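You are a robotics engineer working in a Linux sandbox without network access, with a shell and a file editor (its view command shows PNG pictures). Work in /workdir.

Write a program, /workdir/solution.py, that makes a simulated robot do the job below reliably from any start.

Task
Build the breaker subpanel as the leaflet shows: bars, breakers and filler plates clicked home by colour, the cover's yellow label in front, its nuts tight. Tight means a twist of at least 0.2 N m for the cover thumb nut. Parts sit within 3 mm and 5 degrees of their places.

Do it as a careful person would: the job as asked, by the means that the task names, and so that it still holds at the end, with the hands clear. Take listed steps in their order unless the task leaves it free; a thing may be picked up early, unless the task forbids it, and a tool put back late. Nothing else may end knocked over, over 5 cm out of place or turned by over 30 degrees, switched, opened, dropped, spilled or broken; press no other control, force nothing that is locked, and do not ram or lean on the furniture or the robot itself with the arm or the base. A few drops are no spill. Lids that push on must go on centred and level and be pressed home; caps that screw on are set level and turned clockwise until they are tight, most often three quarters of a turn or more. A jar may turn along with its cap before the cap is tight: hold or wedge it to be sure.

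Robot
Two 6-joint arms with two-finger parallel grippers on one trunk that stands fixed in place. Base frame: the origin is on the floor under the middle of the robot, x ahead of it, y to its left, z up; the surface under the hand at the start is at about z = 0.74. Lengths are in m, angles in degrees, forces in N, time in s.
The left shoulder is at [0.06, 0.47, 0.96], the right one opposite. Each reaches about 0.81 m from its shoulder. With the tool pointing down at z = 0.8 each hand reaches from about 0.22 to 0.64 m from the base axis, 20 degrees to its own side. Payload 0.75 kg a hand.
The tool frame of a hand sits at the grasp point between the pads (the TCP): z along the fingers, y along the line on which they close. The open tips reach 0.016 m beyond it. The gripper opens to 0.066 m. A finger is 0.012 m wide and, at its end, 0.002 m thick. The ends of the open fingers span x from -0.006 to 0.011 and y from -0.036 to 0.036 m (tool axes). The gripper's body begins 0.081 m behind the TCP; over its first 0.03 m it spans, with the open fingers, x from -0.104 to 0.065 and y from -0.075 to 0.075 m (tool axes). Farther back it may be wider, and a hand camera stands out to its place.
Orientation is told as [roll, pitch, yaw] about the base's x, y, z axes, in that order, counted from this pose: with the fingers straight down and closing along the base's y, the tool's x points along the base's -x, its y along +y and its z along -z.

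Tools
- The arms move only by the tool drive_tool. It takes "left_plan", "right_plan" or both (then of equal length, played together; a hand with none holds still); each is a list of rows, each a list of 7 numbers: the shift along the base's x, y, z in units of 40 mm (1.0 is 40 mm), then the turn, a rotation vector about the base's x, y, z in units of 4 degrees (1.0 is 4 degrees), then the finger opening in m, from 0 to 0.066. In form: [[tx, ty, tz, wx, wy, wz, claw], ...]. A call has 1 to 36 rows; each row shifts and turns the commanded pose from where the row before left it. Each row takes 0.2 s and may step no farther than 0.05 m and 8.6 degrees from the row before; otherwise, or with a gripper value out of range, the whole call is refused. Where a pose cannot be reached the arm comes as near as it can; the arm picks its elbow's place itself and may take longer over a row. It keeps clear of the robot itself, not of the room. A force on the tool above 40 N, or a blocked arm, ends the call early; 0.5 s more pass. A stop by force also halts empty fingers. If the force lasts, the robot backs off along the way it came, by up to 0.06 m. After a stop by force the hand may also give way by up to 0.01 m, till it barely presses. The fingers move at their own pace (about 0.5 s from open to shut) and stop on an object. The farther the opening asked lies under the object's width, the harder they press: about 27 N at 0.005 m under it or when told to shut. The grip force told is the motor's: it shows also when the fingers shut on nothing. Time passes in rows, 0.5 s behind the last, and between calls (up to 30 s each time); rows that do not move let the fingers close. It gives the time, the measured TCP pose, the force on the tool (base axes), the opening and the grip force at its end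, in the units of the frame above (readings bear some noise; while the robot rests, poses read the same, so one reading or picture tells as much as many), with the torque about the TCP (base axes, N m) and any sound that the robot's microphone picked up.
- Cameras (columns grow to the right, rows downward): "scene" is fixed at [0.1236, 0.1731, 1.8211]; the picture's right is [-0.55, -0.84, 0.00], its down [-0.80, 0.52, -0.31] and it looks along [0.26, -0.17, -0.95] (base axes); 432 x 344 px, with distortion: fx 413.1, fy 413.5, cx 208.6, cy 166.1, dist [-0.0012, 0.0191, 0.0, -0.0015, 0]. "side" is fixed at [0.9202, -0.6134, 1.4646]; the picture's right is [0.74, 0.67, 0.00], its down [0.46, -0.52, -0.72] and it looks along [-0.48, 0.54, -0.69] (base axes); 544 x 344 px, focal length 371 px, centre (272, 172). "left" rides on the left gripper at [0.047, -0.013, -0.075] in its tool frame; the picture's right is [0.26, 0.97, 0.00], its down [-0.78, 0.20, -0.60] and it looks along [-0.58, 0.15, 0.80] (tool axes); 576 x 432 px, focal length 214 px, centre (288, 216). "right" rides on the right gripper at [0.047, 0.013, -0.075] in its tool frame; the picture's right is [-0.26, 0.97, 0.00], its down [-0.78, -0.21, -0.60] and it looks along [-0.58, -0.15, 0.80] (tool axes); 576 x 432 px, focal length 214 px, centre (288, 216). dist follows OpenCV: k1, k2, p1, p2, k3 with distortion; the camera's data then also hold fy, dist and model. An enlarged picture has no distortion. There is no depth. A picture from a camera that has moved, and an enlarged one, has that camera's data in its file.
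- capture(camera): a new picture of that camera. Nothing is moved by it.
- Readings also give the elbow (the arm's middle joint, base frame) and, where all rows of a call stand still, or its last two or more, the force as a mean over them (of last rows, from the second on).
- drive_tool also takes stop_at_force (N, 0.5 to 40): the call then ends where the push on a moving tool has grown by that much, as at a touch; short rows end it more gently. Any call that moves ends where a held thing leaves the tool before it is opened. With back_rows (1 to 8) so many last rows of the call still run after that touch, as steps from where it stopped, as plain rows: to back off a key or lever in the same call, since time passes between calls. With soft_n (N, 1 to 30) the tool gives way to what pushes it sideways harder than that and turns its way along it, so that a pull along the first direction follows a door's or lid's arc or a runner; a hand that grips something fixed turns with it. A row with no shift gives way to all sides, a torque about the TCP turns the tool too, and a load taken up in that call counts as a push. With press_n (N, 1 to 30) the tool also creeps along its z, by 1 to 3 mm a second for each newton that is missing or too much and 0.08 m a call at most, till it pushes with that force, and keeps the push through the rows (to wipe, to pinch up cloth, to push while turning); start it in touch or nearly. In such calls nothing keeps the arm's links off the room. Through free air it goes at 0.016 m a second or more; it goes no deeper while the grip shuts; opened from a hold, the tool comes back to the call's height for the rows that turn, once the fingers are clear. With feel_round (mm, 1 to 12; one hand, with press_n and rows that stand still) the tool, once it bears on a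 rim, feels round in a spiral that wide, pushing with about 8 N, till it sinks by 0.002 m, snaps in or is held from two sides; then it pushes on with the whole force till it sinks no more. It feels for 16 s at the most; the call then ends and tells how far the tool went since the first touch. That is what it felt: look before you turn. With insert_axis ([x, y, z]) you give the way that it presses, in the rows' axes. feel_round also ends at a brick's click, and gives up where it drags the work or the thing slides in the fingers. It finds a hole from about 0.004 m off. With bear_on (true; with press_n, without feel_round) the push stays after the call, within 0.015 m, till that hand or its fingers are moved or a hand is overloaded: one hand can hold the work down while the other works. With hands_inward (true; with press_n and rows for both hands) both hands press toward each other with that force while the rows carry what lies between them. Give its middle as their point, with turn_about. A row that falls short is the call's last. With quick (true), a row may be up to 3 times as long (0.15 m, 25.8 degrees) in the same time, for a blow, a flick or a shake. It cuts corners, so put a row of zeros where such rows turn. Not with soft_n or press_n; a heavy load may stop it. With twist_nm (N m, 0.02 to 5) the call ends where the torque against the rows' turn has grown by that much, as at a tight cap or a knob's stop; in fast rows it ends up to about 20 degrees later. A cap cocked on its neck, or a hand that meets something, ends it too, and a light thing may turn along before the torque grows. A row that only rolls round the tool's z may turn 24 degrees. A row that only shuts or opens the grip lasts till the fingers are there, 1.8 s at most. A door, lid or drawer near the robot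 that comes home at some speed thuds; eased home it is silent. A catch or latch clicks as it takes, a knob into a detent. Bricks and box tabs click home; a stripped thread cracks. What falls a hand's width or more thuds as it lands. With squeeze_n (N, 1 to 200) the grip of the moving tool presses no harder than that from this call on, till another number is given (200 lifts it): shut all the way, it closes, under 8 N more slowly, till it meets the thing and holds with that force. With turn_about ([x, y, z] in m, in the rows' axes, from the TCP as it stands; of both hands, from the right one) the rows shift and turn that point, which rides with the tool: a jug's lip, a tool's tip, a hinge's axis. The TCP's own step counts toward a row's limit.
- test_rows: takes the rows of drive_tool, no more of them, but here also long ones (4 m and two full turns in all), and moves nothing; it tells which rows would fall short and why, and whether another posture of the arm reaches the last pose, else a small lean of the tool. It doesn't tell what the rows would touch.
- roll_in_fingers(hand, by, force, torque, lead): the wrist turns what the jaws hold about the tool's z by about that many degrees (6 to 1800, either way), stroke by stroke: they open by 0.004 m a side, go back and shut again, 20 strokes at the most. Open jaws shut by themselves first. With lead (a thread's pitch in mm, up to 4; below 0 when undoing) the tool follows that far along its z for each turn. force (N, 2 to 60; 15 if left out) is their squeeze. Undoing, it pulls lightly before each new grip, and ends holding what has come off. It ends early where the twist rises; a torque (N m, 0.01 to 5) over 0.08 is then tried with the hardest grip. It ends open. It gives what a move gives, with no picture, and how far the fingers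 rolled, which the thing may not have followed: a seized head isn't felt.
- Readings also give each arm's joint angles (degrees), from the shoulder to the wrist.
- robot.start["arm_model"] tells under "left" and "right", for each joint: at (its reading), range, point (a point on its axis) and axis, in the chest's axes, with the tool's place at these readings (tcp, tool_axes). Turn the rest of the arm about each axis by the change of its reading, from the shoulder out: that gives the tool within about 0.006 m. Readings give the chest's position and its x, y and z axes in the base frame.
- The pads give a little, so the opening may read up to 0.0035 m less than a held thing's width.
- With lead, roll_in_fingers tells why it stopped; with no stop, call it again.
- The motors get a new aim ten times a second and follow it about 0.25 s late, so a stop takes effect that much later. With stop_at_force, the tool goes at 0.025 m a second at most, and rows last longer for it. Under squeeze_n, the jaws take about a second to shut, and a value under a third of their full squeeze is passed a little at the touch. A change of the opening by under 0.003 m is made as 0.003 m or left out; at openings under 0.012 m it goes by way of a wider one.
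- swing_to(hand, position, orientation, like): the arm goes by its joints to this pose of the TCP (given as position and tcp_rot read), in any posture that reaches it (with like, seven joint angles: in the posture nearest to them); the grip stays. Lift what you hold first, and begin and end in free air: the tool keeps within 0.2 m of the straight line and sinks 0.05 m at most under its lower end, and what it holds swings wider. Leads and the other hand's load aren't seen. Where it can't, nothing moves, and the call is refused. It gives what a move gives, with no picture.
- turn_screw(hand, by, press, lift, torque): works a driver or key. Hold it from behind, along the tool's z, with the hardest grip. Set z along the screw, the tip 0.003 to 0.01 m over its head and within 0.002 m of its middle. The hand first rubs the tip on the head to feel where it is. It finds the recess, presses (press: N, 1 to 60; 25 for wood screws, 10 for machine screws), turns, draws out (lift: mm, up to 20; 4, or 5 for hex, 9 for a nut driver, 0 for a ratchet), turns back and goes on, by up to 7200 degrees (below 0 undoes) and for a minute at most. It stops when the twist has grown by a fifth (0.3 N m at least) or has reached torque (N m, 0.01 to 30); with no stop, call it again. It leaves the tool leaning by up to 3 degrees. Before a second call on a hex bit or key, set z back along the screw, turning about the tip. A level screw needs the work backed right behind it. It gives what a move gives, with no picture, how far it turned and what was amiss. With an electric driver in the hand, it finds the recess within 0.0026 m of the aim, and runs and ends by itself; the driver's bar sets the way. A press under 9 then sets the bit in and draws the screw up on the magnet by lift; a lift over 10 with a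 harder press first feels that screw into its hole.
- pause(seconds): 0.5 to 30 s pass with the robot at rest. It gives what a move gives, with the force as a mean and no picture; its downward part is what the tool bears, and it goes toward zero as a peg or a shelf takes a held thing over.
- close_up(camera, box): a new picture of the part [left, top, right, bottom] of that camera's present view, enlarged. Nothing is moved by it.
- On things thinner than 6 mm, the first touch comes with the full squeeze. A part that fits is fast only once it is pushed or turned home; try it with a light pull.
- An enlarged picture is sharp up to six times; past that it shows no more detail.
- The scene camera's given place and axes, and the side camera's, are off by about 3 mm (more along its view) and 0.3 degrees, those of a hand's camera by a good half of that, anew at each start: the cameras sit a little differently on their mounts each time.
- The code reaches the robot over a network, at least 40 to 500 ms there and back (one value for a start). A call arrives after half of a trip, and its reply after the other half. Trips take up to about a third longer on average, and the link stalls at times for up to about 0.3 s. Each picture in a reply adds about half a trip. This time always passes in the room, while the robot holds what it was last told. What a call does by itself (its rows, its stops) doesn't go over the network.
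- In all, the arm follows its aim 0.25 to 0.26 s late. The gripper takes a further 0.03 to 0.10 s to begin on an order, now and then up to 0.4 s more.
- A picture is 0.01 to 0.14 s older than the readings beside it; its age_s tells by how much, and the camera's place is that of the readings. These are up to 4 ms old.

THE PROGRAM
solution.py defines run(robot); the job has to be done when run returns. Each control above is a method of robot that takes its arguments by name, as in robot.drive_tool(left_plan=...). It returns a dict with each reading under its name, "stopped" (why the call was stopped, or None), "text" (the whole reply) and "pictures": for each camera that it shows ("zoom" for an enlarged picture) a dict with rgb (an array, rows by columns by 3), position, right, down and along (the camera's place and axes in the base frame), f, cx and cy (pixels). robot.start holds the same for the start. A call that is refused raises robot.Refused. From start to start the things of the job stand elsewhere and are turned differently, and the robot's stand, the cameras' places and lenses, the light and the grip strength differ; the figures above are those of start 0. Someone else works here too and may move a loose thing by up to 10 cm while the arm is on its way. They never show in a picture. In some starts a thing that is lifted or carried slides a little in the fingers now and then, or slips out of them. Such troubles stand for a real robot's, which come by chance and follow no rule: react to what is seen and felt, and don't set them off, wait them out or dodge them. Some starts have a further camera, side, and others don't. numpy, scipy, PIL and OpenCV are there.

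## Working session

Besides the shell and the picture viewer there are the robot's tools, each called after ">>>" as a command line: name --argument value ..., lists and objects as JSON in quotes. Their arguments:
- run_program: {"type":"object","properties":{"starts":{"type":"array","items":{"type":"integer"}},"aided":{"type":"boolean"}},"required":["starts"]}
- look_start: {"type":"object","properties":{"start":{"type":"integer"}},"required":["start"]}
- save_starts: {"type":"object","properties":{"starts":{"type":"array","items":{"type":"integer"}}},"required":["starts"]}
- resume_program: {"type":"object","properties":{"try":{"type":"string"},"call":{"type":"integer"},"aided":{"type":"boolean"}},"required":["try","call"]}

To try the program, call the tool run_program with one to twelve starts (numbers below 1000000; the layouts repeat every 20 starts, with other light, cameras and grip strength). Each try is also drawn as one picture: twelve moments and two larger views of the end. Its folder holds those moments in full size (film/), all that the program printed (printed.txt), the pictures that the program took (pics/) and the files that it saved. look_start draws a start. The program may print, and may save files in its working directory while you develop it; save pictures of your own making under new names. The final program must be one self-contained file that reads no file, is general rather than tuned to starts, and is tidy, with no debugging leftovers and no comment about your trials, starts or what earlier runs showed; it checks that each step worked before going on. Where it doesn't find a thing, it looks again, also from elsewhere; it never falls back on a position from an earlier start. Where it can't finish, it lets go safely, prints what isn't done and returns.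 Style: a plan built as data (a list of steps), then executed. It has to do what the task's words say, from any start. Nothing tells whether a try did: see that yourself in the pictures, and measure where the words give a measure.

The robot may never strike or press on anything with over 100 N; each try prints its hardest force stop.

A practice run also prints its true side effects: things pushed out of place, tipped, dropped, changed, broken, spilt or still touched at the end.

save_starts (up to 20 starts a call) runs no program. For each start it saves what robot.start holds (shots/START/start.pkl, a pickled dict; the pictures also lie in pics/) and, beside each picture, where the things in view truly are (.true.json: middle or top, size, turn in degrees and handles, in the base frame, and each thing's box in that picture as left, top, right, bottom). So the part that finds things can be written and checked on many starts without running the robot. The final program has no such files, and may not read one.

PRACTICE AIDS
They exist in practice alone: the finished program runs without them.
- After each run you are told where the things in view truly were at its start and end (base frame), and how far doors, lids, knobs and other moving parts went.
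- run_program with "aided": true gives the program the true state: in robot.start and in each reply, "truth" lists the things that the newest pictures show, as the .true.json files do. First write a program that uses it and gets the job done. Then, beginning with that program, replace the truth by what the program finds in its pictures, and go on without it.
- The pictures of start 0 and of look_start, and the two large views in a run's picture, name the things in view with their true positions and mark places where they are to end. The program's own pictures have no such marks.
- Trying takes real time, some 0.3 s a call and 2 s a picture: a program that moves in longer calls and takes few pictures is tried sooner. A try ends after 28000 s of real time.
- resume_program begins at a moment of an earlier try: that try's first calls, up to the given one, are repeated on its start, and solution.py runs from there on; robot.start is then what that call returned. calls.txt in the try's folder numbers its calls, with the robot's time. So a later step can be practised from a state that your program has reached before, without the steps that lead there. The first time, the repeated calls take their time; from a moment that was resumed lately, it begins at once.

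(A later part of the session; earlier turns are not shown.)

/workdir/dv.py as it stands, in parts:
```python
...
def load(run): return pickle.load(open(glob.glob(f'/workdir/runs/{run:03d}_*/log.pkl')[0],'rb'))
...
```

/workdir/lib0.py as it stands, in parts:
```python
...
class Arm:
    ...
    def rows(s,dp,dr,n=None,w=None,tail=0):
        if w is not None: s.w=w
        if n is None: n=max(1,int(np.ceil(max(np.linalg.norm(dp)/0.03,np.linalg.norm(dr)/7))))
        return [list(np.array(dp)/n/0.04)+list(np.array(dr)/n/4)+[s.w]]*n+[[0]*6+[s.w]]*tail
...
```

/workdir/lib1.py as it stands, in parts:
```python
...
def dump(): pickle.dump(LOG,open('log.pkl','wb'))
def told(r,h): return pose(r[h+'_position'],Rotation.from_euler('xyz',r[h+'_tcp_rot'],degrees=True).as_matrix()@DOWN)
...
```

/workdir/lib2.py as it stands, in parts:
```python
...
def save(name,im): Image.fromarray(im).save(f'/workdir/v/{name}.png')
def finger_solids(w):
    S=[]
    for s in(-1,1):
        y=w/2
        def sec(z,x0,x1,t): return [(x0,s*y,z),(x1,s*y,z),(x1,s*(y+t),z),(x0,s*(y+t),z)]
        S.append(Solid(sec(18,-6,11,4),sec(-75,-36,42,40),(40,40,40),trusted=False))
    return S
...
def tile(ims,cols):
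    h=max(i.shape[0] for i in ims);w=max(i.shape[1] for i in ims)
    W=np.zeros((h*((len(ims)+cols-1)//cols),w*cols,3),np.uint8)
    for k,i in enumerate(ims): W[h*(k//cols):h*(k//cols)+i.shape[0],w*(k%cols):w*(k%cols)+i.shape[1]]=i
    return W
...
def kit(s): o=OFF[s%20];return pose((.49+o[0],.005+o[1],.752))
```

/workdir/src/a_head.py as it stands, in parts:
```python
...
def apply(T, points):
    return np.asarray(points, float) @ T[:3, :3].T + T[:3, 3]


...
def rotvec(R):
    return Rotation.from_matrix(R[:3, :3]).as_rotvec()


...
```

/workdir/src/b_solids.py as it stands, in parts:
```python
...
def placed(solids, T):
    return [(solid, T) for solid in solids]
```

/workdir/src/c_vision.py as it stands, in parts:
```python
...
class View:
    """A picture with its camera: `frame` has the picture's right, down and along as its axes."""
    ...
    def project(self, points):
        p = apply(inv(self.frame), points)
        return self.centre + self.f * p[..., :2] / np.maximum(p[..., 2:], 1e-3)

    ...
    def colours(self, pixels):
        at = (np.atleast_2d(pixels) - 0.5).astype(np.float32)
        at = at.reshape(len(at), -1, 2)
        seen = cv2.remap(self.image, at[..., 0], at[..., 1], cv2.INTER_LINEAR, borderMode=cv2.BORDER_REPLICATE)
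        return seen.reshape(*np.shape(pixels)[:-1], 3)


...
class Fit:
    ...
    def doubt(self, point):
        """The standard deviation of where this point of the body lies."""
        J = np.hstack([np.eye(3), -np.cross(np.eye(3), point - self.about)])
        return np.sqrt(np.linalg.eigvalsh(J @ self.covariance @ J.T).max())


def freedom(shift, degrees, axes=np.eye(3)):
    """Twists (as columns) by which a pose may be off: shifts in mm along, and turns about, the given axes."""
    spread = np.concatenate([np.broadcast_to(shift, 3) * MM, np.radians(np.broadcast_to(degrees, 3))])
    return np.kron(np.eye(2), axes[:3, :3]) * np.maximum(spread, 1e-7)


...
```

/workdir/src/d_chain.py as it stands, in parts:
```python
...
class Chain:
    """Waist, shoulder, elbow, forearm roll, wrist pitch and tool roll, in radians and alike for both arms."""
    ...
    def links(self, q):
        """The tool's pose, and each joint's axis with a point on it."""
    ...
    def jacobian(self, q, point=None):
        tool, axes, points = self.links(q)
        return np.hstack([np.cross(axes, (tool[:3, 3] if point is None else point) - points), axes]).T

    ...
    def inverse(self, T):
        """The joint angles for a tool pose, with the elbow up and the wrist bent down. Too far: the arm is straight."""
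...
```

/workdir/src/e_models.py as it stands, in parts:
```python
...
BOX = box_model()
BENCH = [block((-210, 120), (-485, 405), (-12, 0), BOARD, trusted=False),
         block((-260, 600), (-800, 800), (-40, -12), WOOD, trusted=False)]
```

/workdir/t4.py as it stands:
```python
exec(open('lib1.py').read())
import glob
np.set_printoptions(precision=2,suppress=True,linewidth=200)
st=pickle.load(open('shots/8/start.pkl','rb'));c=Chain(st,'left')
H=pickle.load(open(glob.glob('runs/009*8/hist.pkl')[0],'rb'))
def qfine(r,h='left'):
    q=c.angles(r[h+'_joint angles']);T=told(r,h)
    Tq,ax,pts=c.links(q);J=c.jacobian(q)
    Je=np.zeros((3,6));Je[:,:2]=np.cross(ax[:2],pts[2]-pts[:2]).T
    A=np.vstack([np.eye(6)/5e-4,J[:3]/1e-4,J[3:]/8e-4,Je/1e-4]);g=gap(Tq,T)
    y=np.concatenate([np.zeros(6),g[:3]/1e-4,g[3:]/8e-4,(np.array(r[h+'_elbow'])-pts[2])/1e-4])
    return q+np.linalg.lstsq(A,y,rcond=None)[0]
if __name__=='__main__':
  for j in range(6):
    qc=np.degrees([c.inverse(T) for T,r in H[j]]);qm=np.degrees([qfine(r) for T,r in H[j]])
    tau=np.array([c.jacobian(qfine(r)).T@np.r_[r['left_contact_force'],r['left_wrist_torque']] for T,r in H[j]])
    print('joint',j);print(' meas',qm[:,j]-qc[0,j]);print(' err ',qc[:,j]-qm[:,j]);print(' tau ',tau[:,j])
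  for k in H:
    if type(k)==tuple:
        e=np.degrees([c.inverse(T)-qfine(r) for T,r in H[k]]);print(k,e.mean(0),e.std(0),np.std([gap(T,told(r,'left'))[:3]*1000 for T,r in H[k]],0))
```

```bash
cd /workdir; cat > t6.py <<'EOF'
exec(open('/workdir/lib2.py').read())
L=pickle.load(open('runs/010_start16/log.pkl','rb'))
ims=[cv2.resize(L[i][1]['rgb'],(720,540),interpolation=cv2.INTER_CUBIC) for i in (0,1,3)]
print([ (L[i][1]['rgb'].shape,L[i][1]['f']) for i in (0,1,3)])
save('a',tile([(255*(i/255.)**.6).astype(np.uint8) for i in ims],2))
EOF
python3 t6.py
```

```text
[((432, 576, 3), 214.2), ((432, 576, 3), 514.1), ((432, 576, 3), 214.2)]
```

View /workdir/v/a.png

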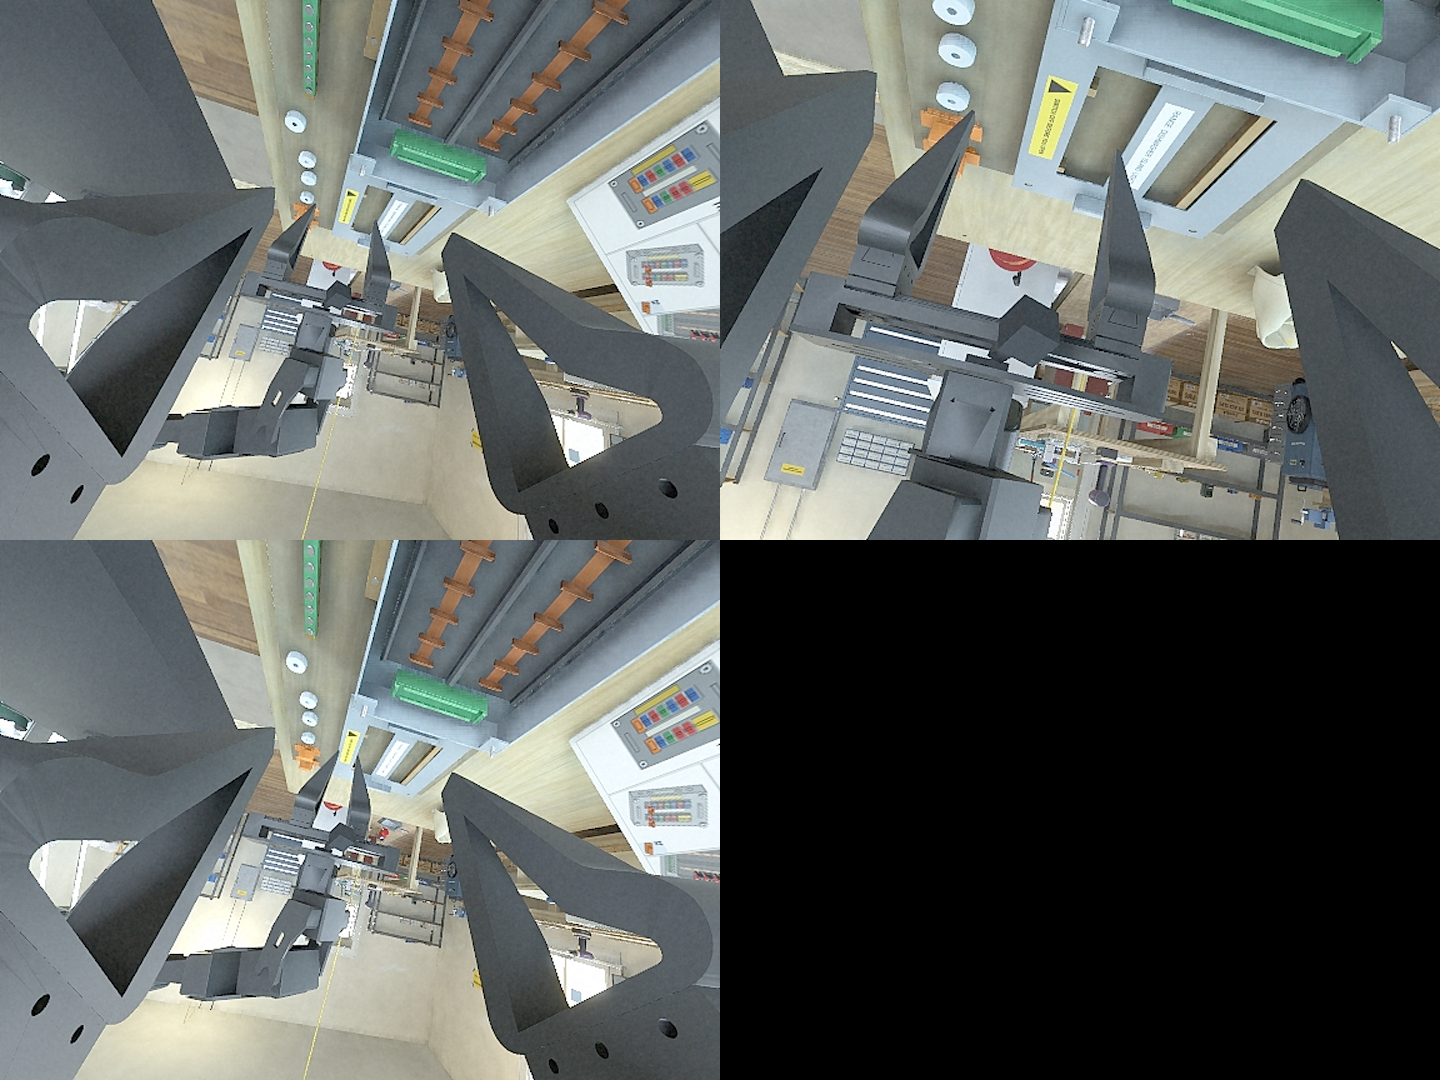

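```bash
cd /workdir; cat > t7.py <<'EOF'
exec(open('/workdir/lib2.py').read())
s=int(sys.argv[1])
L=[l for l in pickle.load(open(f'runs/010_start{s}/log.pkl','rb')) if l[0] in('left','right')]
K=kit(s);out=[];ims=[]
for h,p,r in L:
    v=View(p);T=told(r,h)
    oth=placed(finger_solids(66),T)+placed(BENCH,K)
    best=None
    for fr in (freedom(5,2),freedom(9,3)):
        f=fit([v],BOX,K,fr,oth,about=T[:3,3]-T[:3,2]*.1,draws=3000)
        if best is None or f.count>best.count: best=f
        if best.share>.6: break
    f=fit([v],BOX,best.T,freedom(5,2),oth,spacing=4)
    C=K@inv(f.T);g=gap(T,C@T)
    print(h,'%.2f %4d'%(f.share,f.count),g[:3]*1000,np.degrees(g[3:]),'%.2f'%(f.doubt(T[:3,3])*1000))
    out.append((h,r,C,f.share,f.count,f.covariance,f.about,v.told))
pickle.dump(out,open(f'cal{s}.pkl','wb'))
EOF
(python3 t7.py 16 > o16.txt; python3 t7.py 3 > o3.txt) & (python3 t7.py 19 >o19.txt; python3 t7.py 15 > o15.txt); wait; cat o16.txt; for s in 3 19 15; do awk '{printf "%s ",$2}' o$s.txt; echo; done
```

```text
left 0.81  763 [ 1.94  2.72 -8.4 ] [1.91 2.22 0.28] 0.48
left 0.79  490 [ 1.82  5.4  -6.2 ] [2.45 1.95 0.53] 0.80
left 0.75  601 [-0.88 -1.7  -5.33] [ 1.23  3.19 -1.2 ] 0.58
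left 0.79  387 [ 2.73  6.62 -4.31] [2.61 1.73 0.89] 1.45
left 0.73  312 [ 3.71  6.52 -3.63] [2.53 2.07 1.07] 1.32
left 0.83  711 [ 6.94  5.98 -5.36] [2.25 0.55 2.26] 0.32
left 0.83  601 [ 6.33  7.2  -4.4 ] [3.08 0.2  1.79] 0.59
left 0.84  325 [ 5.52  6.22 -4.64] [2.85 0.93 1.51] 1.45
left 0.79  342 [ 2.12  2.89 -5.65] [2.49 2.3  0.65] 0.81
left 0.81  506 [ 4.93  5.64 -6.99] [2.17 1.22 1.39] 0.76
left 0.78  290 [ 0.33  2.7  -6.98] [ 1.52  2.65 -0.26] 2.28
left 0.79  193 [ 0.23  0.4  -5.47] [ 0.75  2.97 -0.58] 1.81
left 0.82  344 [ 6.45  7.46 -5.73] [2.62 0.7  1.33] 1.67
left 0.80  350 [ 7.77  9.33 -5.53] [2.65 0.21 1.45] 1.65
left 0.79  760 [-1.12 -0.21 -6.78] [ 1.37  2.75 -0.72] 0.39
left 0.80  265 [ 1.58  6.32 -4.84] [2.35 1.94 0.59] 2.67
left 0.75  265 [ 3.74  6.08 -4.53] [2.51 1.62 1.07] 1.83
left 0.76  586 [ 2.8   4.26 -6.75] [2.63 2.6  0.33] 0.67
left 0.83  288 [ 2.5   7.14 -5.33] [2.75 1.77 0.48] 1.15
left 0.85  601 [ 6.    6.78 -5.46] [3.15 0.57 1.47] 0.63
left 0.76  208 [ 5.    4.26 -5.77] [1.99 2.67 0.41] 1.76
left 0.68  253 [-0.65 -3.36 -5.53] [ 0.36  3.26 -0.98] 1.13
right 0.80  409 [-4.35  7.71  2.81] [ 1.89 -0.68  2.02] 1.04
right 0.78  165 [-4.25  7.13  1.32] [ 2.4  -0.39  2.36] 2.79
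right 0.75  348 [-1.92  2.99  0.53] [ 2.31 -1.88  2.05] 1.05
right 0.77  641 [-3.76  6.53  1.43] [ 2.46 -0.52  2.42] 0.45
right 0.84  623 [-2.43  4.97  1.44] [ 2.89 -0.08  2.52] 0.86
right 0.62  155 [0.05 2.1  1.72] [ 2.2  -1.6   2.01] 2.12
right 0.74  321 [-1.46  3.81  0.69] [ 2.19 -1.72  1.91] 1.33
right 0.76  362 [-2.68  5.63  0.46] [ 2.61 -0.76  1.99] 1.48
right 0.75  329 [-7.55  5.87 -0.85] [1.   0.61 2.52] 1.65
right 0.75  531 [-0.47  4.16  1.81] [ 2.32 -2.04  1.32] 0.63
right 0.76  399 [-2.28  4.89  2.02] [ 2.26 -0.85  2.17] 1.02
right 0.75  338 [-3.42  6.69  1.45] [ 2.95 -0.56  2.01] 1.28
right 0.76  665 [-3.06  4.3   2.37] [ 1.57 -1.35  1.95] 0.50
right 0.76  223 [0.67 1.86 2.66] [ 1.65 -2.28  0.8 ] 1.89
right 0.77  444 [-4.75  7.31  1.14] [2.45 0.05 2.45] 0.91
right 0.78  556 [-2.2   5.47  1.97] [ 2.56 -1.34  1.77] 0.74
right 0.73  406 [-2.2   4.94  1.99] [ 2.3  -1.35  1.94] 0.99
right 0.72  192 [0.06 2.29 1.49] [ 1.9  -1.99  1.81] 1.85
right 0.75  309 [-4.52  6.79  1.08] [ 2.14 -0.52  2.16] 1.73
right 0.77  440 [-3.42  6.08  3.53] [ 2.51 -0.87  1.89] 0.96
right 0.78  351 [1.74 3.02 2.54] [ 2.08 -2.51  0.57] 0.96
right 0.75  443 [-4.39  5.86 -0.37] [ 2.98 -0.5   2.49] 0.92
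0.77 0.77 0.77 0.77 0.80 0.78 0.77 0.79 0.78 0.78 0.63 0.78 0.80 0.80 0.77 0.76 0.79 0.75 0.77 0.77 0.72 0.82 0.79 0.75 0.83 0.80 0.79 0.77 0.73 0.84 0.75 0.79 0.79 0.77 0.82 0.81 0.84 0.81 0.75 0.82 0.80 0.82 0.83 0.82 
0.59 0.73 0.68 0.65 0.69 0.67 0.68 0.77 0.75 0.69 0.64 0.59 0.65 0.78 0.75 0.45 0.74 0.74 0.80 0.67 0.67 0.73 0.72 0.77 0.77 0.78 0.77 0.77 0.76 0.76 0.78 0.78 0.81 0.76 0.77 0.74 0.79 0.80 0.82 0.82 0.82 0.76 0.75 0.80 
0.77 0.76 0.79 0.75 0.81 0.82 0.79 0.80 0.79 0.77 0.75 0.83 0.84 0.80 0.79 0.82 0.83 0.82 0.81 0.85 0.84 0.80 0.74 0.74 0.71 0.70 0.79 0.76 0.74 0.71 0.78 0.72 0.79 0.71 0.77 0.69 0.78 0.75 0.72 0.74 0.64 0.72 0.78 0.61 
```

```bash
cd /workdir; cat > t8.py <<'EOF'
exec(open('/workdir/lib2.py').read())
def grav(c,q):
    T,ax,pts=c.links(q)
    hand=apply(T,[0.0,0,-.11]);fore=(pts[2]+pts[3])/2;up=(pts[1]+pts[2])/2
    tau=np.zeros(6)
    for m,p,n in((1.0,hand,6),(.8,fore,3),(.8,up,2)):
        tau[:n]+=(np.cross(ax[:n],p-pts[:n])@(-9.81*m*Z))
    return tau
for mode in ('off','off+flex','off+flex+sign'):
 print(mode)
 for s in (16,3,19,15):
  st=pickle.load(open(f'shots/{s}/start.pkl','rb'));D=pickle.load(open(f'cal{s}.pkl','rb'))
  for h in('left','right'):
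    c=Chain(st,h);rows=[];ys=[];raw=[]
    for hh,r,C,share,count,cov,about,cam in D:
        if hh!=h or share<.55: continue
        T=told(r,h);q=c.inverse(T);tau=grav(c,q)
        # twist about box point 'about'
        J=c.jacobian(q,about)
        y=np.r_[apply(C,about)-about,rotvec(C)]
        R=cam[:3,:3];M=np.zeros((6,6));M[:3,:3]=R;M[3:,3:]=R;M[:3,3:]=np.cross(R.T,about-cam[:3,3]).T
        cols=[J*np.radians(2),M*np.r_[[.002]*3,[np.radians(.2)]*3],np.eye(6)*np.r_[[.001]*3,[1e-4]*3]]
        if 'flex' in mode: cols.append(J*tau*np.radians([1,.2,.3,1,1,1]))
        if 'sign' in mode: cols.append(J*np.tanh(tau/.03)*np.radians([1,0,0,1,0,1]))
        A=np.hstack(cols);P=np.eye(6);P[:3,3:]=-np.cross(np.eye(3),T[:3,3]-about).T
        W=np.linalg.inv(np.linalg.cholesky(cov*.25+np.diag(np.r_[[2e-4]*3,[3e-4]*3]**2)))
        rows.append(W@A);ys.append(W@y);raw.append((A,y,P,np.linalg.inv(J)))
    A=np.vstack(rows);y=np.concatenate(ys);x=np.linalg.solve(A.T@A+np.eye(A.shape[1]),A.T@y)
    res=np.array([P@(y-A@x) for A,y,P,Ji in raw]);rq=np.array([Ji@(y-A@x) for A,y,P,Ji in raw])
    print(s,h[0],'off',x[:6]*2,'cam',x[6:9]*2,'flex',x[18:24]*[1,.2,.3,1,1,1] if len(x)>18 else '','sg',x[24:][[0,3,5]] if len(x)>24 else '','| rms',res[:,:3].std(0)*1000,np.degrees(res[:,3:].std(0)),'q',np.degrees(rq.std(0)))
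EOF
python3 t8.py
```

```text
off
16 l off [-0.37  0.13  0.39  1.45  2.14 -2.19] cam [-0.81 -0.55  0.86] flex  sg  | rms [1.01 0.68 0.71] [0.14 0.15 0.1 ] q [0.16 0.23 0.38 0.26 0.38 0.33]
16 r off [-0.69 -0.08 -0.51  1.63 -1.7  -3.42] cam [-0.14 -1.54  0.04] flex  sg  | rms [0.98 0.71 0.54] [0.13 0.13 0.08] q [0.14 0.14 0.31 0.31 0.32 0.37]
3 l off [ 0.11  0.22 -0.52 -0.44  1.61  0.1 ] cam [0.69 0.51 2.64] flex  sg  | rms [0.73 0.49 0.4 ] [0.09 0.15 0.07] q [0.1  0.21 0.46 0.19 0.41 0.21]
3 r off [-1.66 -0.15  0.13  5.11 -1.24 -0.66] cam [-0.05 -0.15 -0.55] flex  sg  | rms [0.64 1.1  0.55] [0.12 0.1  0.07] q [0.1  0.2  0.14 0.32 0.2  0.46]
19 l off [-0.1  -0.4   0.02 -0.05 -1.58 -4.21] cam [-0.8  -0.88 -3.08] flex  sg  | rms [1.24 1.83 1.21] [0.25 0.16 0.14] q [0.18 0.18 0.46 0.33 0.54 0.37]
19 r off [-0.05  0.31 -0.51 -0.4  -1.86 -0.81] cam [ 1.32 -1.27 -1.2 ] flex  sg  | rms [0.75 0.64 0.54] [0.11 0.11 0.06] q [0.11 0.18 0.3  0.13 0.27 0.17]
15 l off [-0.35 -0.22  0.18  1.03 -1.18 -1.89] cam [ 0.12  0.53 -2.24] flex  sg  | rms [0.75 0.76 0.59] [0.15 0.13 0.06] q [0.09 0.13 0.3  0.16 0.36 0.18]
15 r off [ 0.43  0.08 -0.15 -1.31 -2.01 -0.31] cam [-0.06  0.03  4.64] flex  sg  | rms [0.76 0.59 0.66] [0.1  0.07 0.07] q [0.11 0.14 0.24 0.15 0.22 0.18]
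off+flex
16 l off [-0.37  0.31  0.73  1.39  2.13 -2.17] cam [-0.96 -1.21  1.45] flex [ 0.   -0.01 -0.09  0.4   0.23 -0.  ] sg  | rms [0.94 0.66 0.63] [0.14 0.15 0.1 ] q [0.15 0.24 0.39 0.23 0.39 0.32]
16 r off [-0.68 -0.18 -0.18  1.63 -1.74 -3.42] cam [-0.16 -1.72  0.28] flex [ 0.    0.01 -0.08 -0.    0.16  0.  ] sg  | rms [0.96 0.72 0.56] [0.13 0.13 0.08] q [0.15 0.14 0.31 0.32 0.32 0.38]
3 l off [ 0.11  0.28 -0.6  -0.45  1.63  0.11] cam [0.67 0.56 2.56] flex [ 0.   -0.    0.02 -0.   -0.05  0.  ] sg  | rms [0.73 0.49 0.4 ] [0.09 0.15 0.07] q [0.1  0.21 0.46 0.19 0.42 0.22]
3 r off [-1.67  0.1   0.05  5.1  -1.2  -0.66] cam [-0.07  0.03 -0.82] flex [ 0.   -0.01 -0.02 -0.16 -0.04  0.  ] sg  | rms [0.68 1.07 0.55] [0.11 0.11 0.07] q [0.09 0.19 0.15 0.31 0.22 0.45]
19 l off [-0.08 -0.19  0.28 -0.05 -1.61 -4.18] cam [-0.82 -1.58 -2.56] flex [ 0.   -0.   -0.08  0.29  0.28  0.  ] sg  | rms [1.25 1.76 1.15] [0.24 0.16 0.14] q [0.18 0.18 0.43 0.31 0.52 0.35]
19 r off [-0.04  0.21 -0.51 -0.39 -1.84 -0.81] cam [ 1.35 -1.15 -1.27] flex [ 0.    0.01  0.01  0.05 -0.11 -0.  ] sg  | rms [0.72 0.6  0.49] [0.11 0.12 0.06] q [0.11 0.17 0.3  0.13 0.27 0.17]
15 l off [-0.35 -0.26  0.76  1.   -1.16 -1.88] cam [-0.    0.06 -1.93] flex [ 0.    0.01 -0.16  0.17  0.1  -0.  ] sg  | rms [0.69 0.77 0.57] [0.15 0.12 0.06] q [0.09 0.12 0.3  0.16 0.36 0.18]
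15 r off [ 0.42  0.07  0.02 -1.31 -1.99 -0.33] cam [-0.17 -0.35  4.74] flex [ 0.    0.   -0.03  0.18 -0.06 -0.  ] sg  | rms [0.81 0.54 0.64] [0.1  0.07 0.06] q [0.11 0.13 0.21 0.16 0.21 0.19]
off+flex+sign
16 l off [-0.37  0.3   0.73  1.39  2.14 -2.17] cam [-0.96 -1.22  1.42] flex [ 0.   -0.01 -0.09  0.41  0.22 -0.  ] sg [ 0.   -0.01 -0.  ] | rms [0.94 0.66 0.64] [0.14 0.15 0.1 ] q [0.15 0.24 0.39 0.23 0.39 0.32]
16 r off [-0.69 -0.17 -0.22  1.64 -1.75 -3.42] cam [-0.14 -1.7   0.34] flex [ 0.    0.01 -0.06 -0.09  0.16  0.  ] sg [0.   0.02 0.  ] | rms [0.96 0.72 0.56] [0.13 0.13 0.08] q [0.15 0.14 0.31 0.32 0.32 0.38]
3 l off [ 0.12  0.28 -0.6  -0.45  1.63  0.11] cam [0.68 0.55 2.52] flex [ 0.   -0.    0.01  0.08 -0.05  0.  ] sg [ 0.   -0.03  0.  ] | rms [0.73 0.49 0.4 ] [0.09 0.15 0.07] q [0.1  0.21 0.46 0.19 0.42 0.22]
3 r off [-1.67  0.1   0.09  5.1  -1.2  -0.67] cam [-0.06  0.02 -0.8 ] flex [ 0.   -0.01 -0.03 -0.21 -0.03  0.  ] sg [0.   0.02 0.  ] | rms [0.69 1.07 0.54] [0.11 0.12 0.07] q [0.09 0.19 0.15 0.31 0.22 0.46]
19 l off [-0.09 -0.18  0.27 -0.05 -1.63 -4.19] cam [-0.79 -1.55 -2.42] flex [ 0.   -0.   -0.07  0.21  0.3   0.  ] sg [0.   0.04 0.  ] | rms [1.23 1.75 1.16] [0.24 0.15 0.13] q [0.18 0.18 0.43 0.31 0.52 0.35]
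19 r off [-0.04  0.2  -0.5  -0.39 -1.84 -0.81] cam [ 1.35 -1.15 -1.27] flex [ 0.    0.01  0.01  0.04 -0.11 -0.  ] sg [ 0.  0. -0.] | rms [0.72 0.6  0.49] [0.11 0.12 0.06] q [0.11 0.17 0.3  0.13 0.27 0.17]
15 l off [-0.35 -0.26  0.77  1.   -1.17 -1.88] cam [ 0.    0.05 -1.91] flex [ 0.    0.01 -0.16  0.15  0.1  -0.  ] sg [ 0.    0.01 -0.  ] | rms [0.69 0.78 0.57] [0.15 0.12 0.06] q [0.09 0.12 0.3  0.16 0.36 0.18]
15 r off [ 0.42  0.08  0.02 -1.31 -1.99 -0.33] cam [-0.17 -0.35  4.74] flex [ 0.    0.   -0.03  0.18 -0.06 -0.  ] sg [ 0.  0. -0.] | rms [0.81 0.54 0.64] [0.1  0.07 0.06] q [0.11 0.13 0.21 0.16 0.21 0.19]
```

```bash
cd /workdir
cat > t9.py <<'EOF'
exec(open('/workdir/lib2.py').read())
ims=[]
zs=np.arange(25,-45,-.125)*MM;xs=np.arange(-30,35,.125)*MM
for h in('left','right'):
  for sg in(-1,1):
    acc=[]
    for s in range(20):
        st=pickle.load(open(f'shots/{s}/start.pkl','rb'));v=View(st['pictures'][h]);T=told(st,h)
        if s<2 and sg>0: print(h,inv(T)@v.told,st[h+'_gripper_width'],v.f,v.centre)
        P=np.stack([*np.meshgrid(xs,zs)],-1);P=np.insert(P,1,sg*.033,axis=2)
        acc.append(v.colours(v.project(apply(T,P))))
    im=np.median(np.log(np.array(acc)+5),0);im=np.clip((im-im.min())/(im.max()-im.min())*300,0,255).astype(np.uint8).copy()
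    for x in range(-30,36,10): cv2.line(im,(int((x+30)*8),0),(int((x+30)*8),600),(0,255,255) if x else (255,0,0),1)
    for z in range(-40,26,10): cv2.line(im,(0,int((25-z)*8)),(600,int((25-z)*8)),(0,255,255) if z else (255,0,0),1)
    ims.append(im)
save('a',tile(ims,2))
EOF
python3 t9.py
```

```text
left [[ 0.25 -0.78 -0.58  0.05]
 [ 0.97  0.2   0.15 -0.01]
 [-0.   -0.6   0.8  -0.08]
 [ 0.    0.    0.    1.  ]] 0.066 214.2 [288. 216.]
left [[ 0.25 -0.78 -0.58  0.05]
 [ 0.97  0.2   0.15 -0.01]
 [-0.   -0.6   0.8  -0.08]
 [ 0.    0.    0.    1.  ]] 0.0661 214.2 [288. 216.]
right [[-0.26 -0.77 -0.58  0.05]
 [ 0.97 -0.21 -0.15  0.01]
 [-0.   -0.6   0.8  -0.08]
 [ 0.    0.    0.    1.  ]] 0.066 214.2 [288. 216.]
right [[-0.26 -0.77 -0.58  0.05]
 [ 0.97 -0.21 -0.15  0.01]
 [-0.   -0.6   0.8  -0.08]
 [ 0.    0.    0.    1.  ]] 0.0661 214.2 [288. 216.]
```

View /workdir/v/a.png

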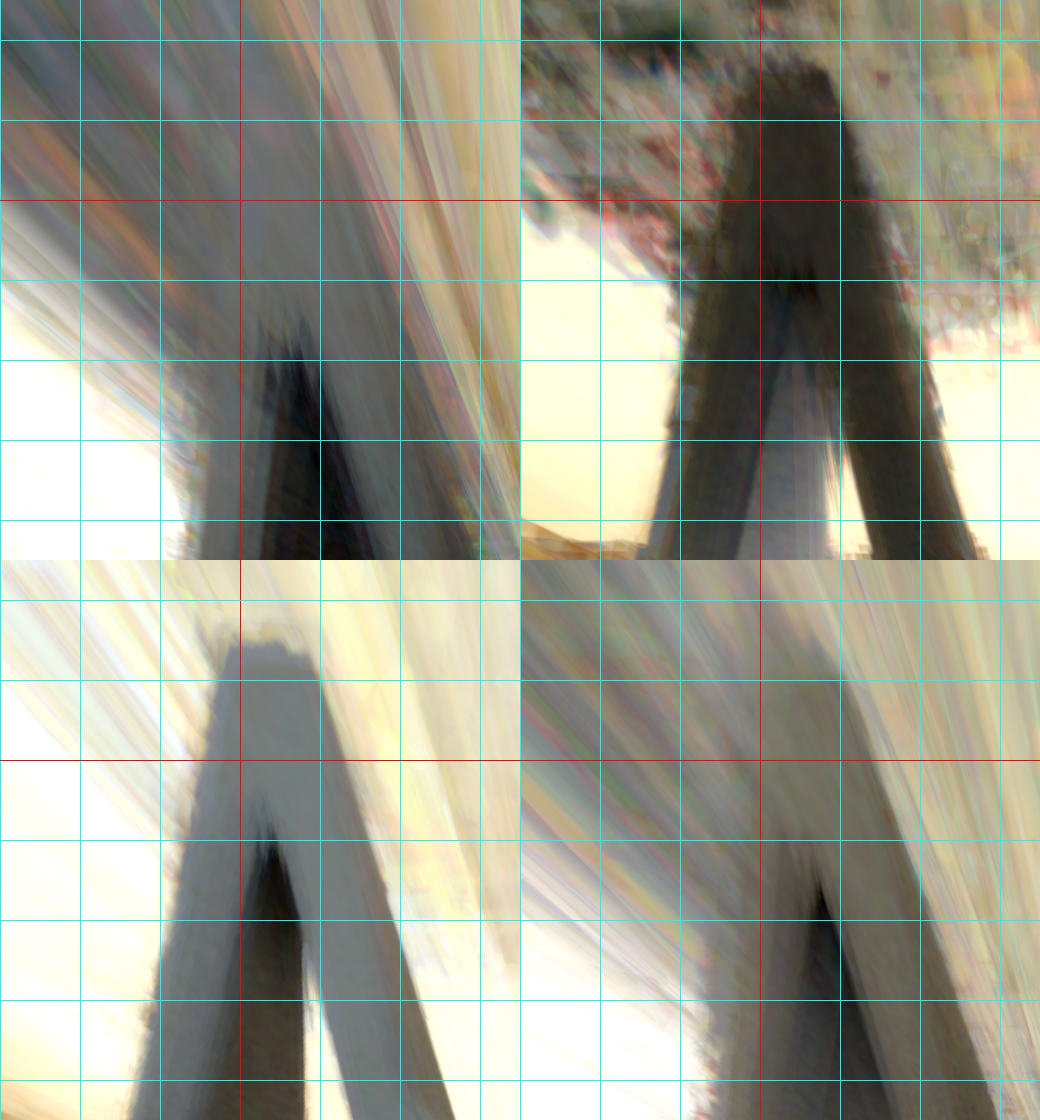

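```bash
cd /workdir; python3 t4.py | cut -c1-190; python3 - <<'EOF'
import pickle
st=pickle.load(open('/workdir/shots/8/start.pkl','rb'))
print({k:v for k,v in st['pictures']['left'].items() if k!='rgb'})
print([k for k in st])
print(st['text'][:1500])
EOF
```

```text
joint 0
 meas [ 0.16  0.18  0.17  0.26  0.34  0.45  0.56  0.59  0.59  0.57  0.42  0.38  0.22  0.21  0.09  0.07 -0.12 -0.18 -0.27 -0.34 -0.39]
 err  [-0.16 -0.1  -0.01 -0.02 -0.02 -0.05 -0.08 -0.19 -0.27 -0.33 -0.26 -0.3  -0.22 -0.29 -0.25 -0.31 -0.2  -0.22 -0.21 -0.22 -0.25]
 tau  [ 0.06 -0.03  0.17 -0.05 -0.83  0.38  0.52  0.6   0.48  0.33  0.51  0.31  0.44  0.45  0.06  0.35  0.1   0.45  0.34  0.03  0.19]
joint 1
 meas [-0.09 -0.01 -0.01  0.11  0.11  0.36  0.46  0.48  0.48  0.48  0.49  0.49  0.51  0.51  0.5   0.5   0.49  0.49  0.48  0.45  0.44]
 err  [ 0.09  0.11  0.21  0.19  0.29  0.14  0.14  0.02 -0.08 -0.18 -0.29 -0.39 -0.51 -0.61 -0.7  -0.8  -0.89 -0.99 -1.08 -1.15 -1.24]
 tau  [-0.41 -1.67 -1.8   0.22 -0.07 -0.2  -0.58 -0.16  0.7  -0.3   0.85  0.47  0.34 -0.92  0.12  1.33  0.99  1.18  1.1   1.98  0.97]
joint 2
 meas [0.58 0.63 0.94 1.04 1.14 1.22 1.23 1.24 1.23 1.21 1.24 1.29 1.27 1.19 0.69 0.7  0.67 0.57 0.42 0.4  0.38]
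 err  [-0.58 -0.53 -0.74 -0.74 -0.74 -0.72 -0.63 -0.74 -0.83 -0.91 -1.04 -1.19 -1.27 -1.29 -0.89 -1.   -1.07 -1.07 -1.02 -1.1  -1.18]
 tau  [-1.54 -1.39 -1.76 -2.61 -1.93  1.09 -1.56  1.27  1.04 -2.42 -0.49  1.38  2.75  2.28  1.17  1.93  1.91  2.13  2.12  1.53  2.01]
joint 3
 meas [-0.57 -0.47 -0.45 -0.05  0.35  0.44  0.44  0.53  0.53  0.54 -0.16 -0.34 -0.34 -0.85 -1.04 -1.06 -1.87 -1.74 -1.63 -2.36 -2.36]
 err  [0.57 0.72 0.95 0.8  0.65 0.81 1.06 0.72 0.47 0.21 0.66 0.59 0.34 0.6  0.54 0.31 0.87 0.49 0.13 0.61 0.36]
 tau  [ 0.07 -0.03 -0.12 -0.04 -0.09 -0.1  -0.09 -0.2   0.02  0.04  0.01 -0.09  0.05  0.2   0.2  -0.01  0.02 -0.19 -0.02  0.01  0.02]
joint 4
 meas [-0.82 -0.81 -0.32 -0.3   0.19  0.25  0.26  0.26  0.26  0.15  0.09 -0.19 -0.19 -0.24 -0.72 -0.69 -0.94 -1.31 -1.43 -1.43 -1.65]
 err  [0.82 1.01 0.72 0.9  0.61 0.75 0.94 0.74 0.54 0.45 0.31 0.39 0.19 0.04 0.32 0.09 0.14 0.31 0.23 0.03 0.05]
 tau  [-0.26 -1.17  0.32 -1.12  0.61 -0.49 -0.17 -0.47  0.66 -0.71 -0.12 -0.42  0.8   1.35 -0.1   0.57  0.77 -0.15  0.8   1.14  1.27]
joint 5
 meas [ 0.32  0.11  1.11  1.11  1.8   1.41  1.81  1.8   1.09  1.09  1.42  0.62  0.6   0.6  -0.4  -0.4  -0.4  -0.4  -1.08 -1.4  -1.4 ]
 err  [-0.32  0.14 -0.61 -0.36 -0.8  -0.16 -0.31 -0.55 -0.09 -0.34 -0.92 -0.37 -0.6  -0.85 -0.1  -0.35 -0.6  -0.85 -0.42 -0.35 -0.6 ]
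 tau  [ 0.02 -0.07  0.05  0.03  0.04 -0.07  0.04  0.06 -0.    0.01  0.05 -0.05 -0.05 -0.04 -0.06 -0.06 -0.01 -0.06 -0.06 -0.05 -0.05]
('d', 0.5) [-0.19 -0.4  -0.75  0.66  0.62 -0.5 ] [0.06 0.21 0.15 0.2  0.16 0.25] [0.47 0.68 1.93]
('d', 0.9) [-0.2  -0.37 -1.02  0.51  0.66 -0.45] [0.05 0.34 0.16 0.18 0.18 0.19] [0.49 0.47 3.3 ]
('d', 1.4) [-0.19 -0.57 -0.94  0.61  0.52 -0.47] [0.05 0.3  0.17 0.17 0.21 0.15] [0.96 0.39 3.6 ]
{'position': array([0.2822, 0.244 , 1.1038]), 'right': array([-0.2532,  0.9673,  0.0138]), 'down': array([0.7837, 0.1967, 0.589 ]), 'along': array([ 0.5671,  0.1599, -0.808 ]), 'f': 214.2, 'cx': 288.0, 'cy': 216.0, 'age_s': 0.038}
['stopped', 'text', 'clock', 'left_position', 'left_tcp_rot', 'left_contact_force', 'left_wrist_torque', 'left_gripper_width', 'left_grip_force', 'left_joint angles', 'left_elbow', 'right_position', 'right_tcp_rot', 'right_contact_force', 'right_wrist_torque', 'right_gripper_width', 'right_grip_force', 'right_joint angles', 'right_elbow', 'chest position', 'chest axes', 'pictures', 'arm_model']
clock: 0.0
left_position: [0.3278, 0.2587, 1.0273]
left_tcp_rot: [0.6, 0.6, -0.1]
left_contact_force: [0.5, -0.5, 0.4]
left_wrist_torque: [-0.02, -0.04, -0.01]
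left_gripper_width: 0.0659
left_grip_force: 0.1
left_joint angles: [38.3, -2.5, 0.0, 99.3, 0.0, 84.1, 38.1]
left_elbow: [0.096, 0.441, 1.262]
right_position: [0.2867, -0.0328, 1.0557]
right_tcp_rot: [-0.9, 0.4, 0.2]
right_contact_force: [-0.4, 0.3, 0.0]
right_wrist_torque: [-0.01, 0.03, 0.01]
right_gripper_width: 0.0659
right_grip_force: 0.0
right_joint angles: [62.6, 30.5, 0.0, 46.5, 0.0, 104.0, 62.4]
right_elbow: [0.1539, -0.2891, 1.1879]
chest position: [0.0001, 0.0, 0.9601]
chest axes: [[1.0, 0.0, 0.0], [0.0, 1.0, 0.0], [0.0, 0.0, 1.0]]
```

```bash
cd /workdir; cat > t10.py <<'EOF'
exec(open('t4.py').read().split("if __name__")[0])
for j in (0,1,5):
    qc=np.degrees([c.inverse(T) for T,r in H[j]]);qm=np.degrees([qfine(r) for T,r in H[j]])
    print('joint',j);print((qm-qc[0]).T)
print(H[0][0][1].keys())
print([round(r['clock'],2) for T,r in H[0]])
EOF
python3 t10.py
```

```text
joint 0
[[ 0.16  0.18  0.17  0.26  0.34  0.45  0.56  0.59  0.59  0.57  0.42  0.38  0.22  0.21  0.09  0.07 -0.12 -0.18 -0.27 -0.34 -0.39]
 [-0.64 -0.46 -0.44 -0.41 -0.41 -0.29 -0.21 -0.21 -0.12 -0.11 -0.1  -0.07 -0.1  -0.09 -0.02 -0.01 -0.03 -0.03 -0.   -0.01 -0.  ]
 [ 1.1   1.12  1.13  1.17  1.17  1.14  1.18  1.17  1.04  1.05  1.07  1.03  1.08  1.09  1.03  1.04  1.09  1.12  1.09  1.11  1.08]
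 [-0.53 -0.5  -0.32 -0.32 -0.31 -0.41 -0.51 -0.52 -0.51 -0.49 -0.53 -0.4  -0.2  -0.2  -0.18 -0.18 -0.11 -0.14 -0.11 -0.11 -0.2 ]
 [-0.47 -0.5  -0.6  -0.75 -0.74 -0.85 -0.85 -0.85 -0.82 -0.82 -0.85 -0.85 -0.82 -0.83 -0.82 -0.83 -0.84 -0.83 -0.83 -0.81 -0.76]
 [ 0.55  0.46  0.34  0.36  0.44  0.58  0.85  0.84  0.84  0.66  0.57  0.37  0.07  0.06  0.15  0.16  0.05  0.07 -0.03  0.26  0.29]]
joint 1
[[-0.06 -0.05 -0.04 -0.01  0.02  0.03  0.07  0.07  0.1   0.11  0.11  0.11  0.1   0.1   0.1   0.1   0.1   0.1   0.11  0.11  0.1 ]
 [-0.09 -0.01 -0.01  0.11  0.11  0.36  0.46  0.48  0.48  0.48  0.49  0.49  0.51  0.51  0.5   0.5   0.49  0.49  0.48  0.45  0.44]
 [ 1.12  1.05  1.15  1.16  1.16  1.15  1.08  1.06  1.06  1.05  0.99  0.98  0.9   0.88  0.9   0.9   0.89  0.88  0.86  0.86  0.68]
 [-0.01 -0.01  0.08 -0.6  -0.6  -0.59 -0.61 -0.61 -0.63 -0.63 -0.72 -0.71 -0.74 -0.15 -0.12 -0.12 -0.13 -0.22 -0.44 -0.52 -0.32]
 [-0.94 -0.94 -1.13 -0.73 -0.73 -0.71 -0.73 -0.74 -0.75 -0.75 -0.63 -0.63 -0.54 -0.65 -0.72 -0.72 -0.73 -0.73 -0.53 -0.43 -0.22]
 [ 0.07  0.07 -0.05  0.57  0.56  0.56  0.57  0.57  0.66  0.66  0.68  0.68  0.76  0.15  0.17  0.17  0.17  0.17  0.44  0.46  0.26]]
joint 5
[[ 0.13  0.14  0.14  0.14  0.15  0.15  0.13  0.13  0.15  0.15  0.14  0.15  0.14  0.13  0.15  0.15  0.16  0.16  0.14  0.14  0.14]
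 [ 0.43  0.43  0.42  0.43  0.43  0.44  0.46  0.44  0.43  0.43  0.43  0.43  0.44  0.44  0.46  0.46  0.45  0.45  0.44  0.44  0.44]
 [ 0.84  0.86  0.86  0.82  0.81  0.81  0.79  0.87  0.88  0.88  0.86  0.84  0.8   0.81  0.81  0.81  0.81  0.81  0.83  0.82  0.82]
 [-0.69 -0.11 -0.59 -0.59 -0.91 -0.3  -0.41 -0.4  -0.11 -0.11 -0.89 -0.68 -0.6  -0.61 -0.21 -0.21 -0.61 -0.61 -0.39 -0.32 -0.32]
 [-0.96 -0.82 -0.61 -0.58 -0.59 -0.6  -0.74 -0.84 -0.62 -0.62 -0.43 -0.43 -0.42 -0.41 -0.42 -0.42 -0.61 -0.61 -0.29 -0.5  -0.5 ]
 [ 0.32  0.11  1.11  1.11  1.8   1.41  1.81  1.8   1.09  1.09  1.42  0.62  0.6   0.6  -0.4  -0.4  -0.4  -0.4  -1.08 -1.4  -1.4 ]]
dict_keys(['stopped', 'clock', 'left_position', 'left_tcp_rot', 'left_contact_force', 'left_wrist_torque', 'left_gripper_width', 'left_grip_force', 'left_joint angles', 'left_elbow', 'right_position', 'right_tcp_rot', 'right_contact_force', 'right_wrist_torque', 'right_gripper_width', 'right_grip_force', 'right_joint angles', 'right_elbow', "left joints allow a turn about the tool's z of", 'chest position', 'chest axes'])
[8.8, 10.1, 11.1, 12.4, 13.4, 14.7, 15.7, 17.0, 18.0, 19.4, 20.3, 21.7, 22.6, 24.0, 24.9, 26.3, 27.2, 28.6, 29.6, 30.9, 31.9]
```

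```bash
cd /workdir; cat > t10.py <<'EOF'
exec(open('t4.py').read().split("if __name__")[0])
for j in (5,3,1):
    ec=np.array([Rotation.from_matrix(T[:3,:3]@DOWN.T).as_euler('xyz',degrees=True) for T,r in H[j]])
    em=np.array([r['left_tcp_rot'] for T,r in H[j]])
    print('joint',j)
    for k in range(3): print(' c',ec[:,k]);print(' m',em[:,k])
EOF
python3 t10.py; head -c 1500 runs/009_start8/calls.txt; sed -n 20,24p runs/009_start8/calls.txt | cut -c1-400
```

```text
joint 5
 c [ 0.21  0.42  0.63  0.84  1.05  1.26  1.47  1.26  1.05  0.84  0.63  0.42  0.21  0.   -0.21 -0.42 -0.63 -0.84 -1.05 -1.26 -1.47]
 m [-0.3  0.3  0.8  0.8  0.9  1.3  1.4  1.4  1.2  1.2  0.8  0.4  0.4  0.4  0.   0.  -0.6 -0.6 -0.6 -1.  -1. ]
 c [-40.   -40.   -40.   -39.99 -39.99 -39.98 -39.98 -39.98 -39.99 -39.99 -40.   -40.   -40.   -40.   -40.   -40.   -40.   -39.99 -39.99 -39.98 -39.98]
 m [-39.4 -39.4 -39.1 -39.1 -39.  -39.2 -39.3 -39.3 -39.3 -39.3 -38.8 -38.9 -39.  -39.  -39.1 -39.1 -39.1 -39.1 -39.  -39.1 -39.1]
 c [-25.33 -25.65 -25.98 -26.31 -26.63 -26.96 -27.28 -26.96 -26.63 -26.31 -25.98 -25.65 -25.33 -25.   -24.67 -24.35 -24.02 -23.69 -23.37 -23.04 -22.72]
 m [-25.3 -25.6 -26.4 -26.4 -26.9 -27.1 -27.5 -27.5 -26.8 -26.8 -26.5 -25.7 -25.7 -25.7 -24.8 -24.8 -24.4 -24.4 -23.8 -23.4 -23.4]
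joint 3
 c [ 0.28  0.56  0.85  1.13  1.42  1.7   1.99  1.7   1.42  1.13  0.85  0.56  0.28  0.   -0.28 -0.56 -0.84 -1.12 -1.39 -1.67 -1.94]
 m [ 0.2  0.5  0.7  1.   1.4  1.5  1.7  1.8  1.5  1.4  0.7  0.8  0.8  0.  -0.3 -0.4 -0.9 -1.2 -1.1 -1.7 -1.6]
 c [-40.1  -40.2  -40.29 -40.39 -40.48 -40.57 -40.67 -40.57 -40.48 -40.39 -40.29 -40.2  -40.1  -40.   -39.9  -39.8  -39.7  -39.6  -39.49 -39.39 -39.29]
 m [-39.1 -39.1 -39.1 -39.3 -39.4 -39.4 -39.4 -39.5 -39.6 -39.7 -39.4 -39.3 -39.3 -39.4 -39.2 -39.1 -38.8 -38.8 -38.8 -38.5 -38.4]
 c [-25.26 -25.52 -25.79 -26.05 -26.32 -26.58 -26.85 -26.58 -26.32 -26.05 -25.79 -25.52 -25.26 -25.   -24.74 -24.48 -24.22 -23.97 -23.71 -23.45 -23.2 ]
 m [-25.3 -25.7 -26.  -26.3 -26.4 -26.5 -26.9 -26.9 -26.8 -26.5 -26.1 -26.2 -26.1 -25.6 -25.1 -25.1 -24.8 -24.1 -24.1 -23.7 -23.7]
joint 1
 c [ 0.05  0.11  0.16  0.22  0.27  0.32  0.38  0.32  0.27  0.22  0.16  0.11  0.05  0.   -0.05 -0.11 -0.16 -0.22 -0.27 -0.33 -0.38]
 m [ 0.   0.  -0.1  0.1  0.   0.2  0.2  0.2  0.2  0.2  0.2  0.2  0.2  0.3  0.4  0.4  0.3  0.2  0.3  0.3  0.4]
 c [-39.91 -39.82 -39.73 -39.64 -39.55 -39.45 -39.36 -39.45 -39.55 -39.64 -39.73 -39.82 -39.91 -40.   -40.09 -40.18 -40.27 -40.36 -40.45 -40.54 -40.64]
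 m [-39.7 -39.7 -39.8 -39.1 -39.1 -38.9 -38.9 -38.9 -38.9 -38.9 -38.8 -38.8 -38.8 -39.1 -39.2 -39.2 -39.2 -39.2 -39.  -38.9 -39. ]
 c [-25.03 -25.07 -25.1  -25.14 -25.17 -25.21 -25.24 -25.21 -25.17 -25.14 -25.1  -25.07 -25.03 -25.   -24.96 -24.93 -24.89 -24.86 -24.82 -24.79 -24.75]
 m [-25.5 -25.5 -25.4 -25.6 -25.5 -25.6 -25.6 -25.6 -25.6 -25.6 -25.6 -25.6 -25.6 -25.4 -25.5 -25.5 -25.5 -25.4 -25.4 -25.4 -25.3]
1 3.5 s drive_tool
2 6.2 s drive_tool
3 7.8 s drive_tool
4 8.8 s drive_tool
5 9.0 s capture
6 10.1 s drive_tool
7 11.1 s drive_tool
8 11.3 s capture
9 12.4 s drive_tool
10 13.4 s drive_tool
11 13.6 s capture
12 14.7 s drive_tool
13 15.7 s drive_tool
14 15.9 s capture
15 17.0 s drive_tool
16 18.0 s drive_tool
17 18.3 s capture
18 19.4 s drive_tool
19 20.3 s drive_tool
20 20.6 s capture
21 21.7 s drive_tool
22 22.6 s drive_tool
23 22.9 s capture
24 24.0 s drive_tool
25 24.9 s drive_tool
26 25.2 s capture
27 26.3 s drive_tool
28 27.2 s drive_tool
29 27.5 s capture
30 28.6 s drive_tool
31 29.6 s drive_tool
32 29.8 s capture
33 30.9 s drive_tool
34 31.9 s drive_tool
35 32.1 s capture
36 33.3 s drive_tool
37 34.3 s drive_tool
38 35.2 s drive_tool
39 36.2 s drive_tool
40 37.2 s drive_tool
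41 38.1 s drive_tool
42 39.1 s drive_tool
43 40.1 s drive_tool
44 41.0 s drive_tool
45 42.0 s drive_tool
46 43.0 s drive_tool
47 43.9 s drive_tool
48 44.9 s drive_tool
49 45.9 s drive_tool
50 46.8 s drive_tool
51 47.8 s drive_tool
52 48.7 s drive_tool
53 49.7 s drive_tool
54 50.7 s drive_tool
55 51.6 s drive_tool
56 52.6 s drive_tool
57 53.5 s drive_tool
58 54.5 s drive_tool
59 55.5 s drive_tool
60 56.4 s drive_tool
61 57.4 s drive_tool
62 58.4 s drive_tool
63 59.3 s drive_tool
64 60.3 s drive_tool
65 61.2 s drive_tool
66 62.2 s drive_tool
67 63.2 s drive_tool
68 64.1 s drive_tool
69 65.1 s drive_tool
70 66.1 s drive_tool
71 67.0 s drive_tool
72 68.0 s drive_tool
73 69.0 s drive_tool
74 69.9 s driv20 20.6 s capture
21 21.7 s drive_tool
22 22.6 s drive_tool
23 22.9 s capture
24 24.0 s drive_tool
```

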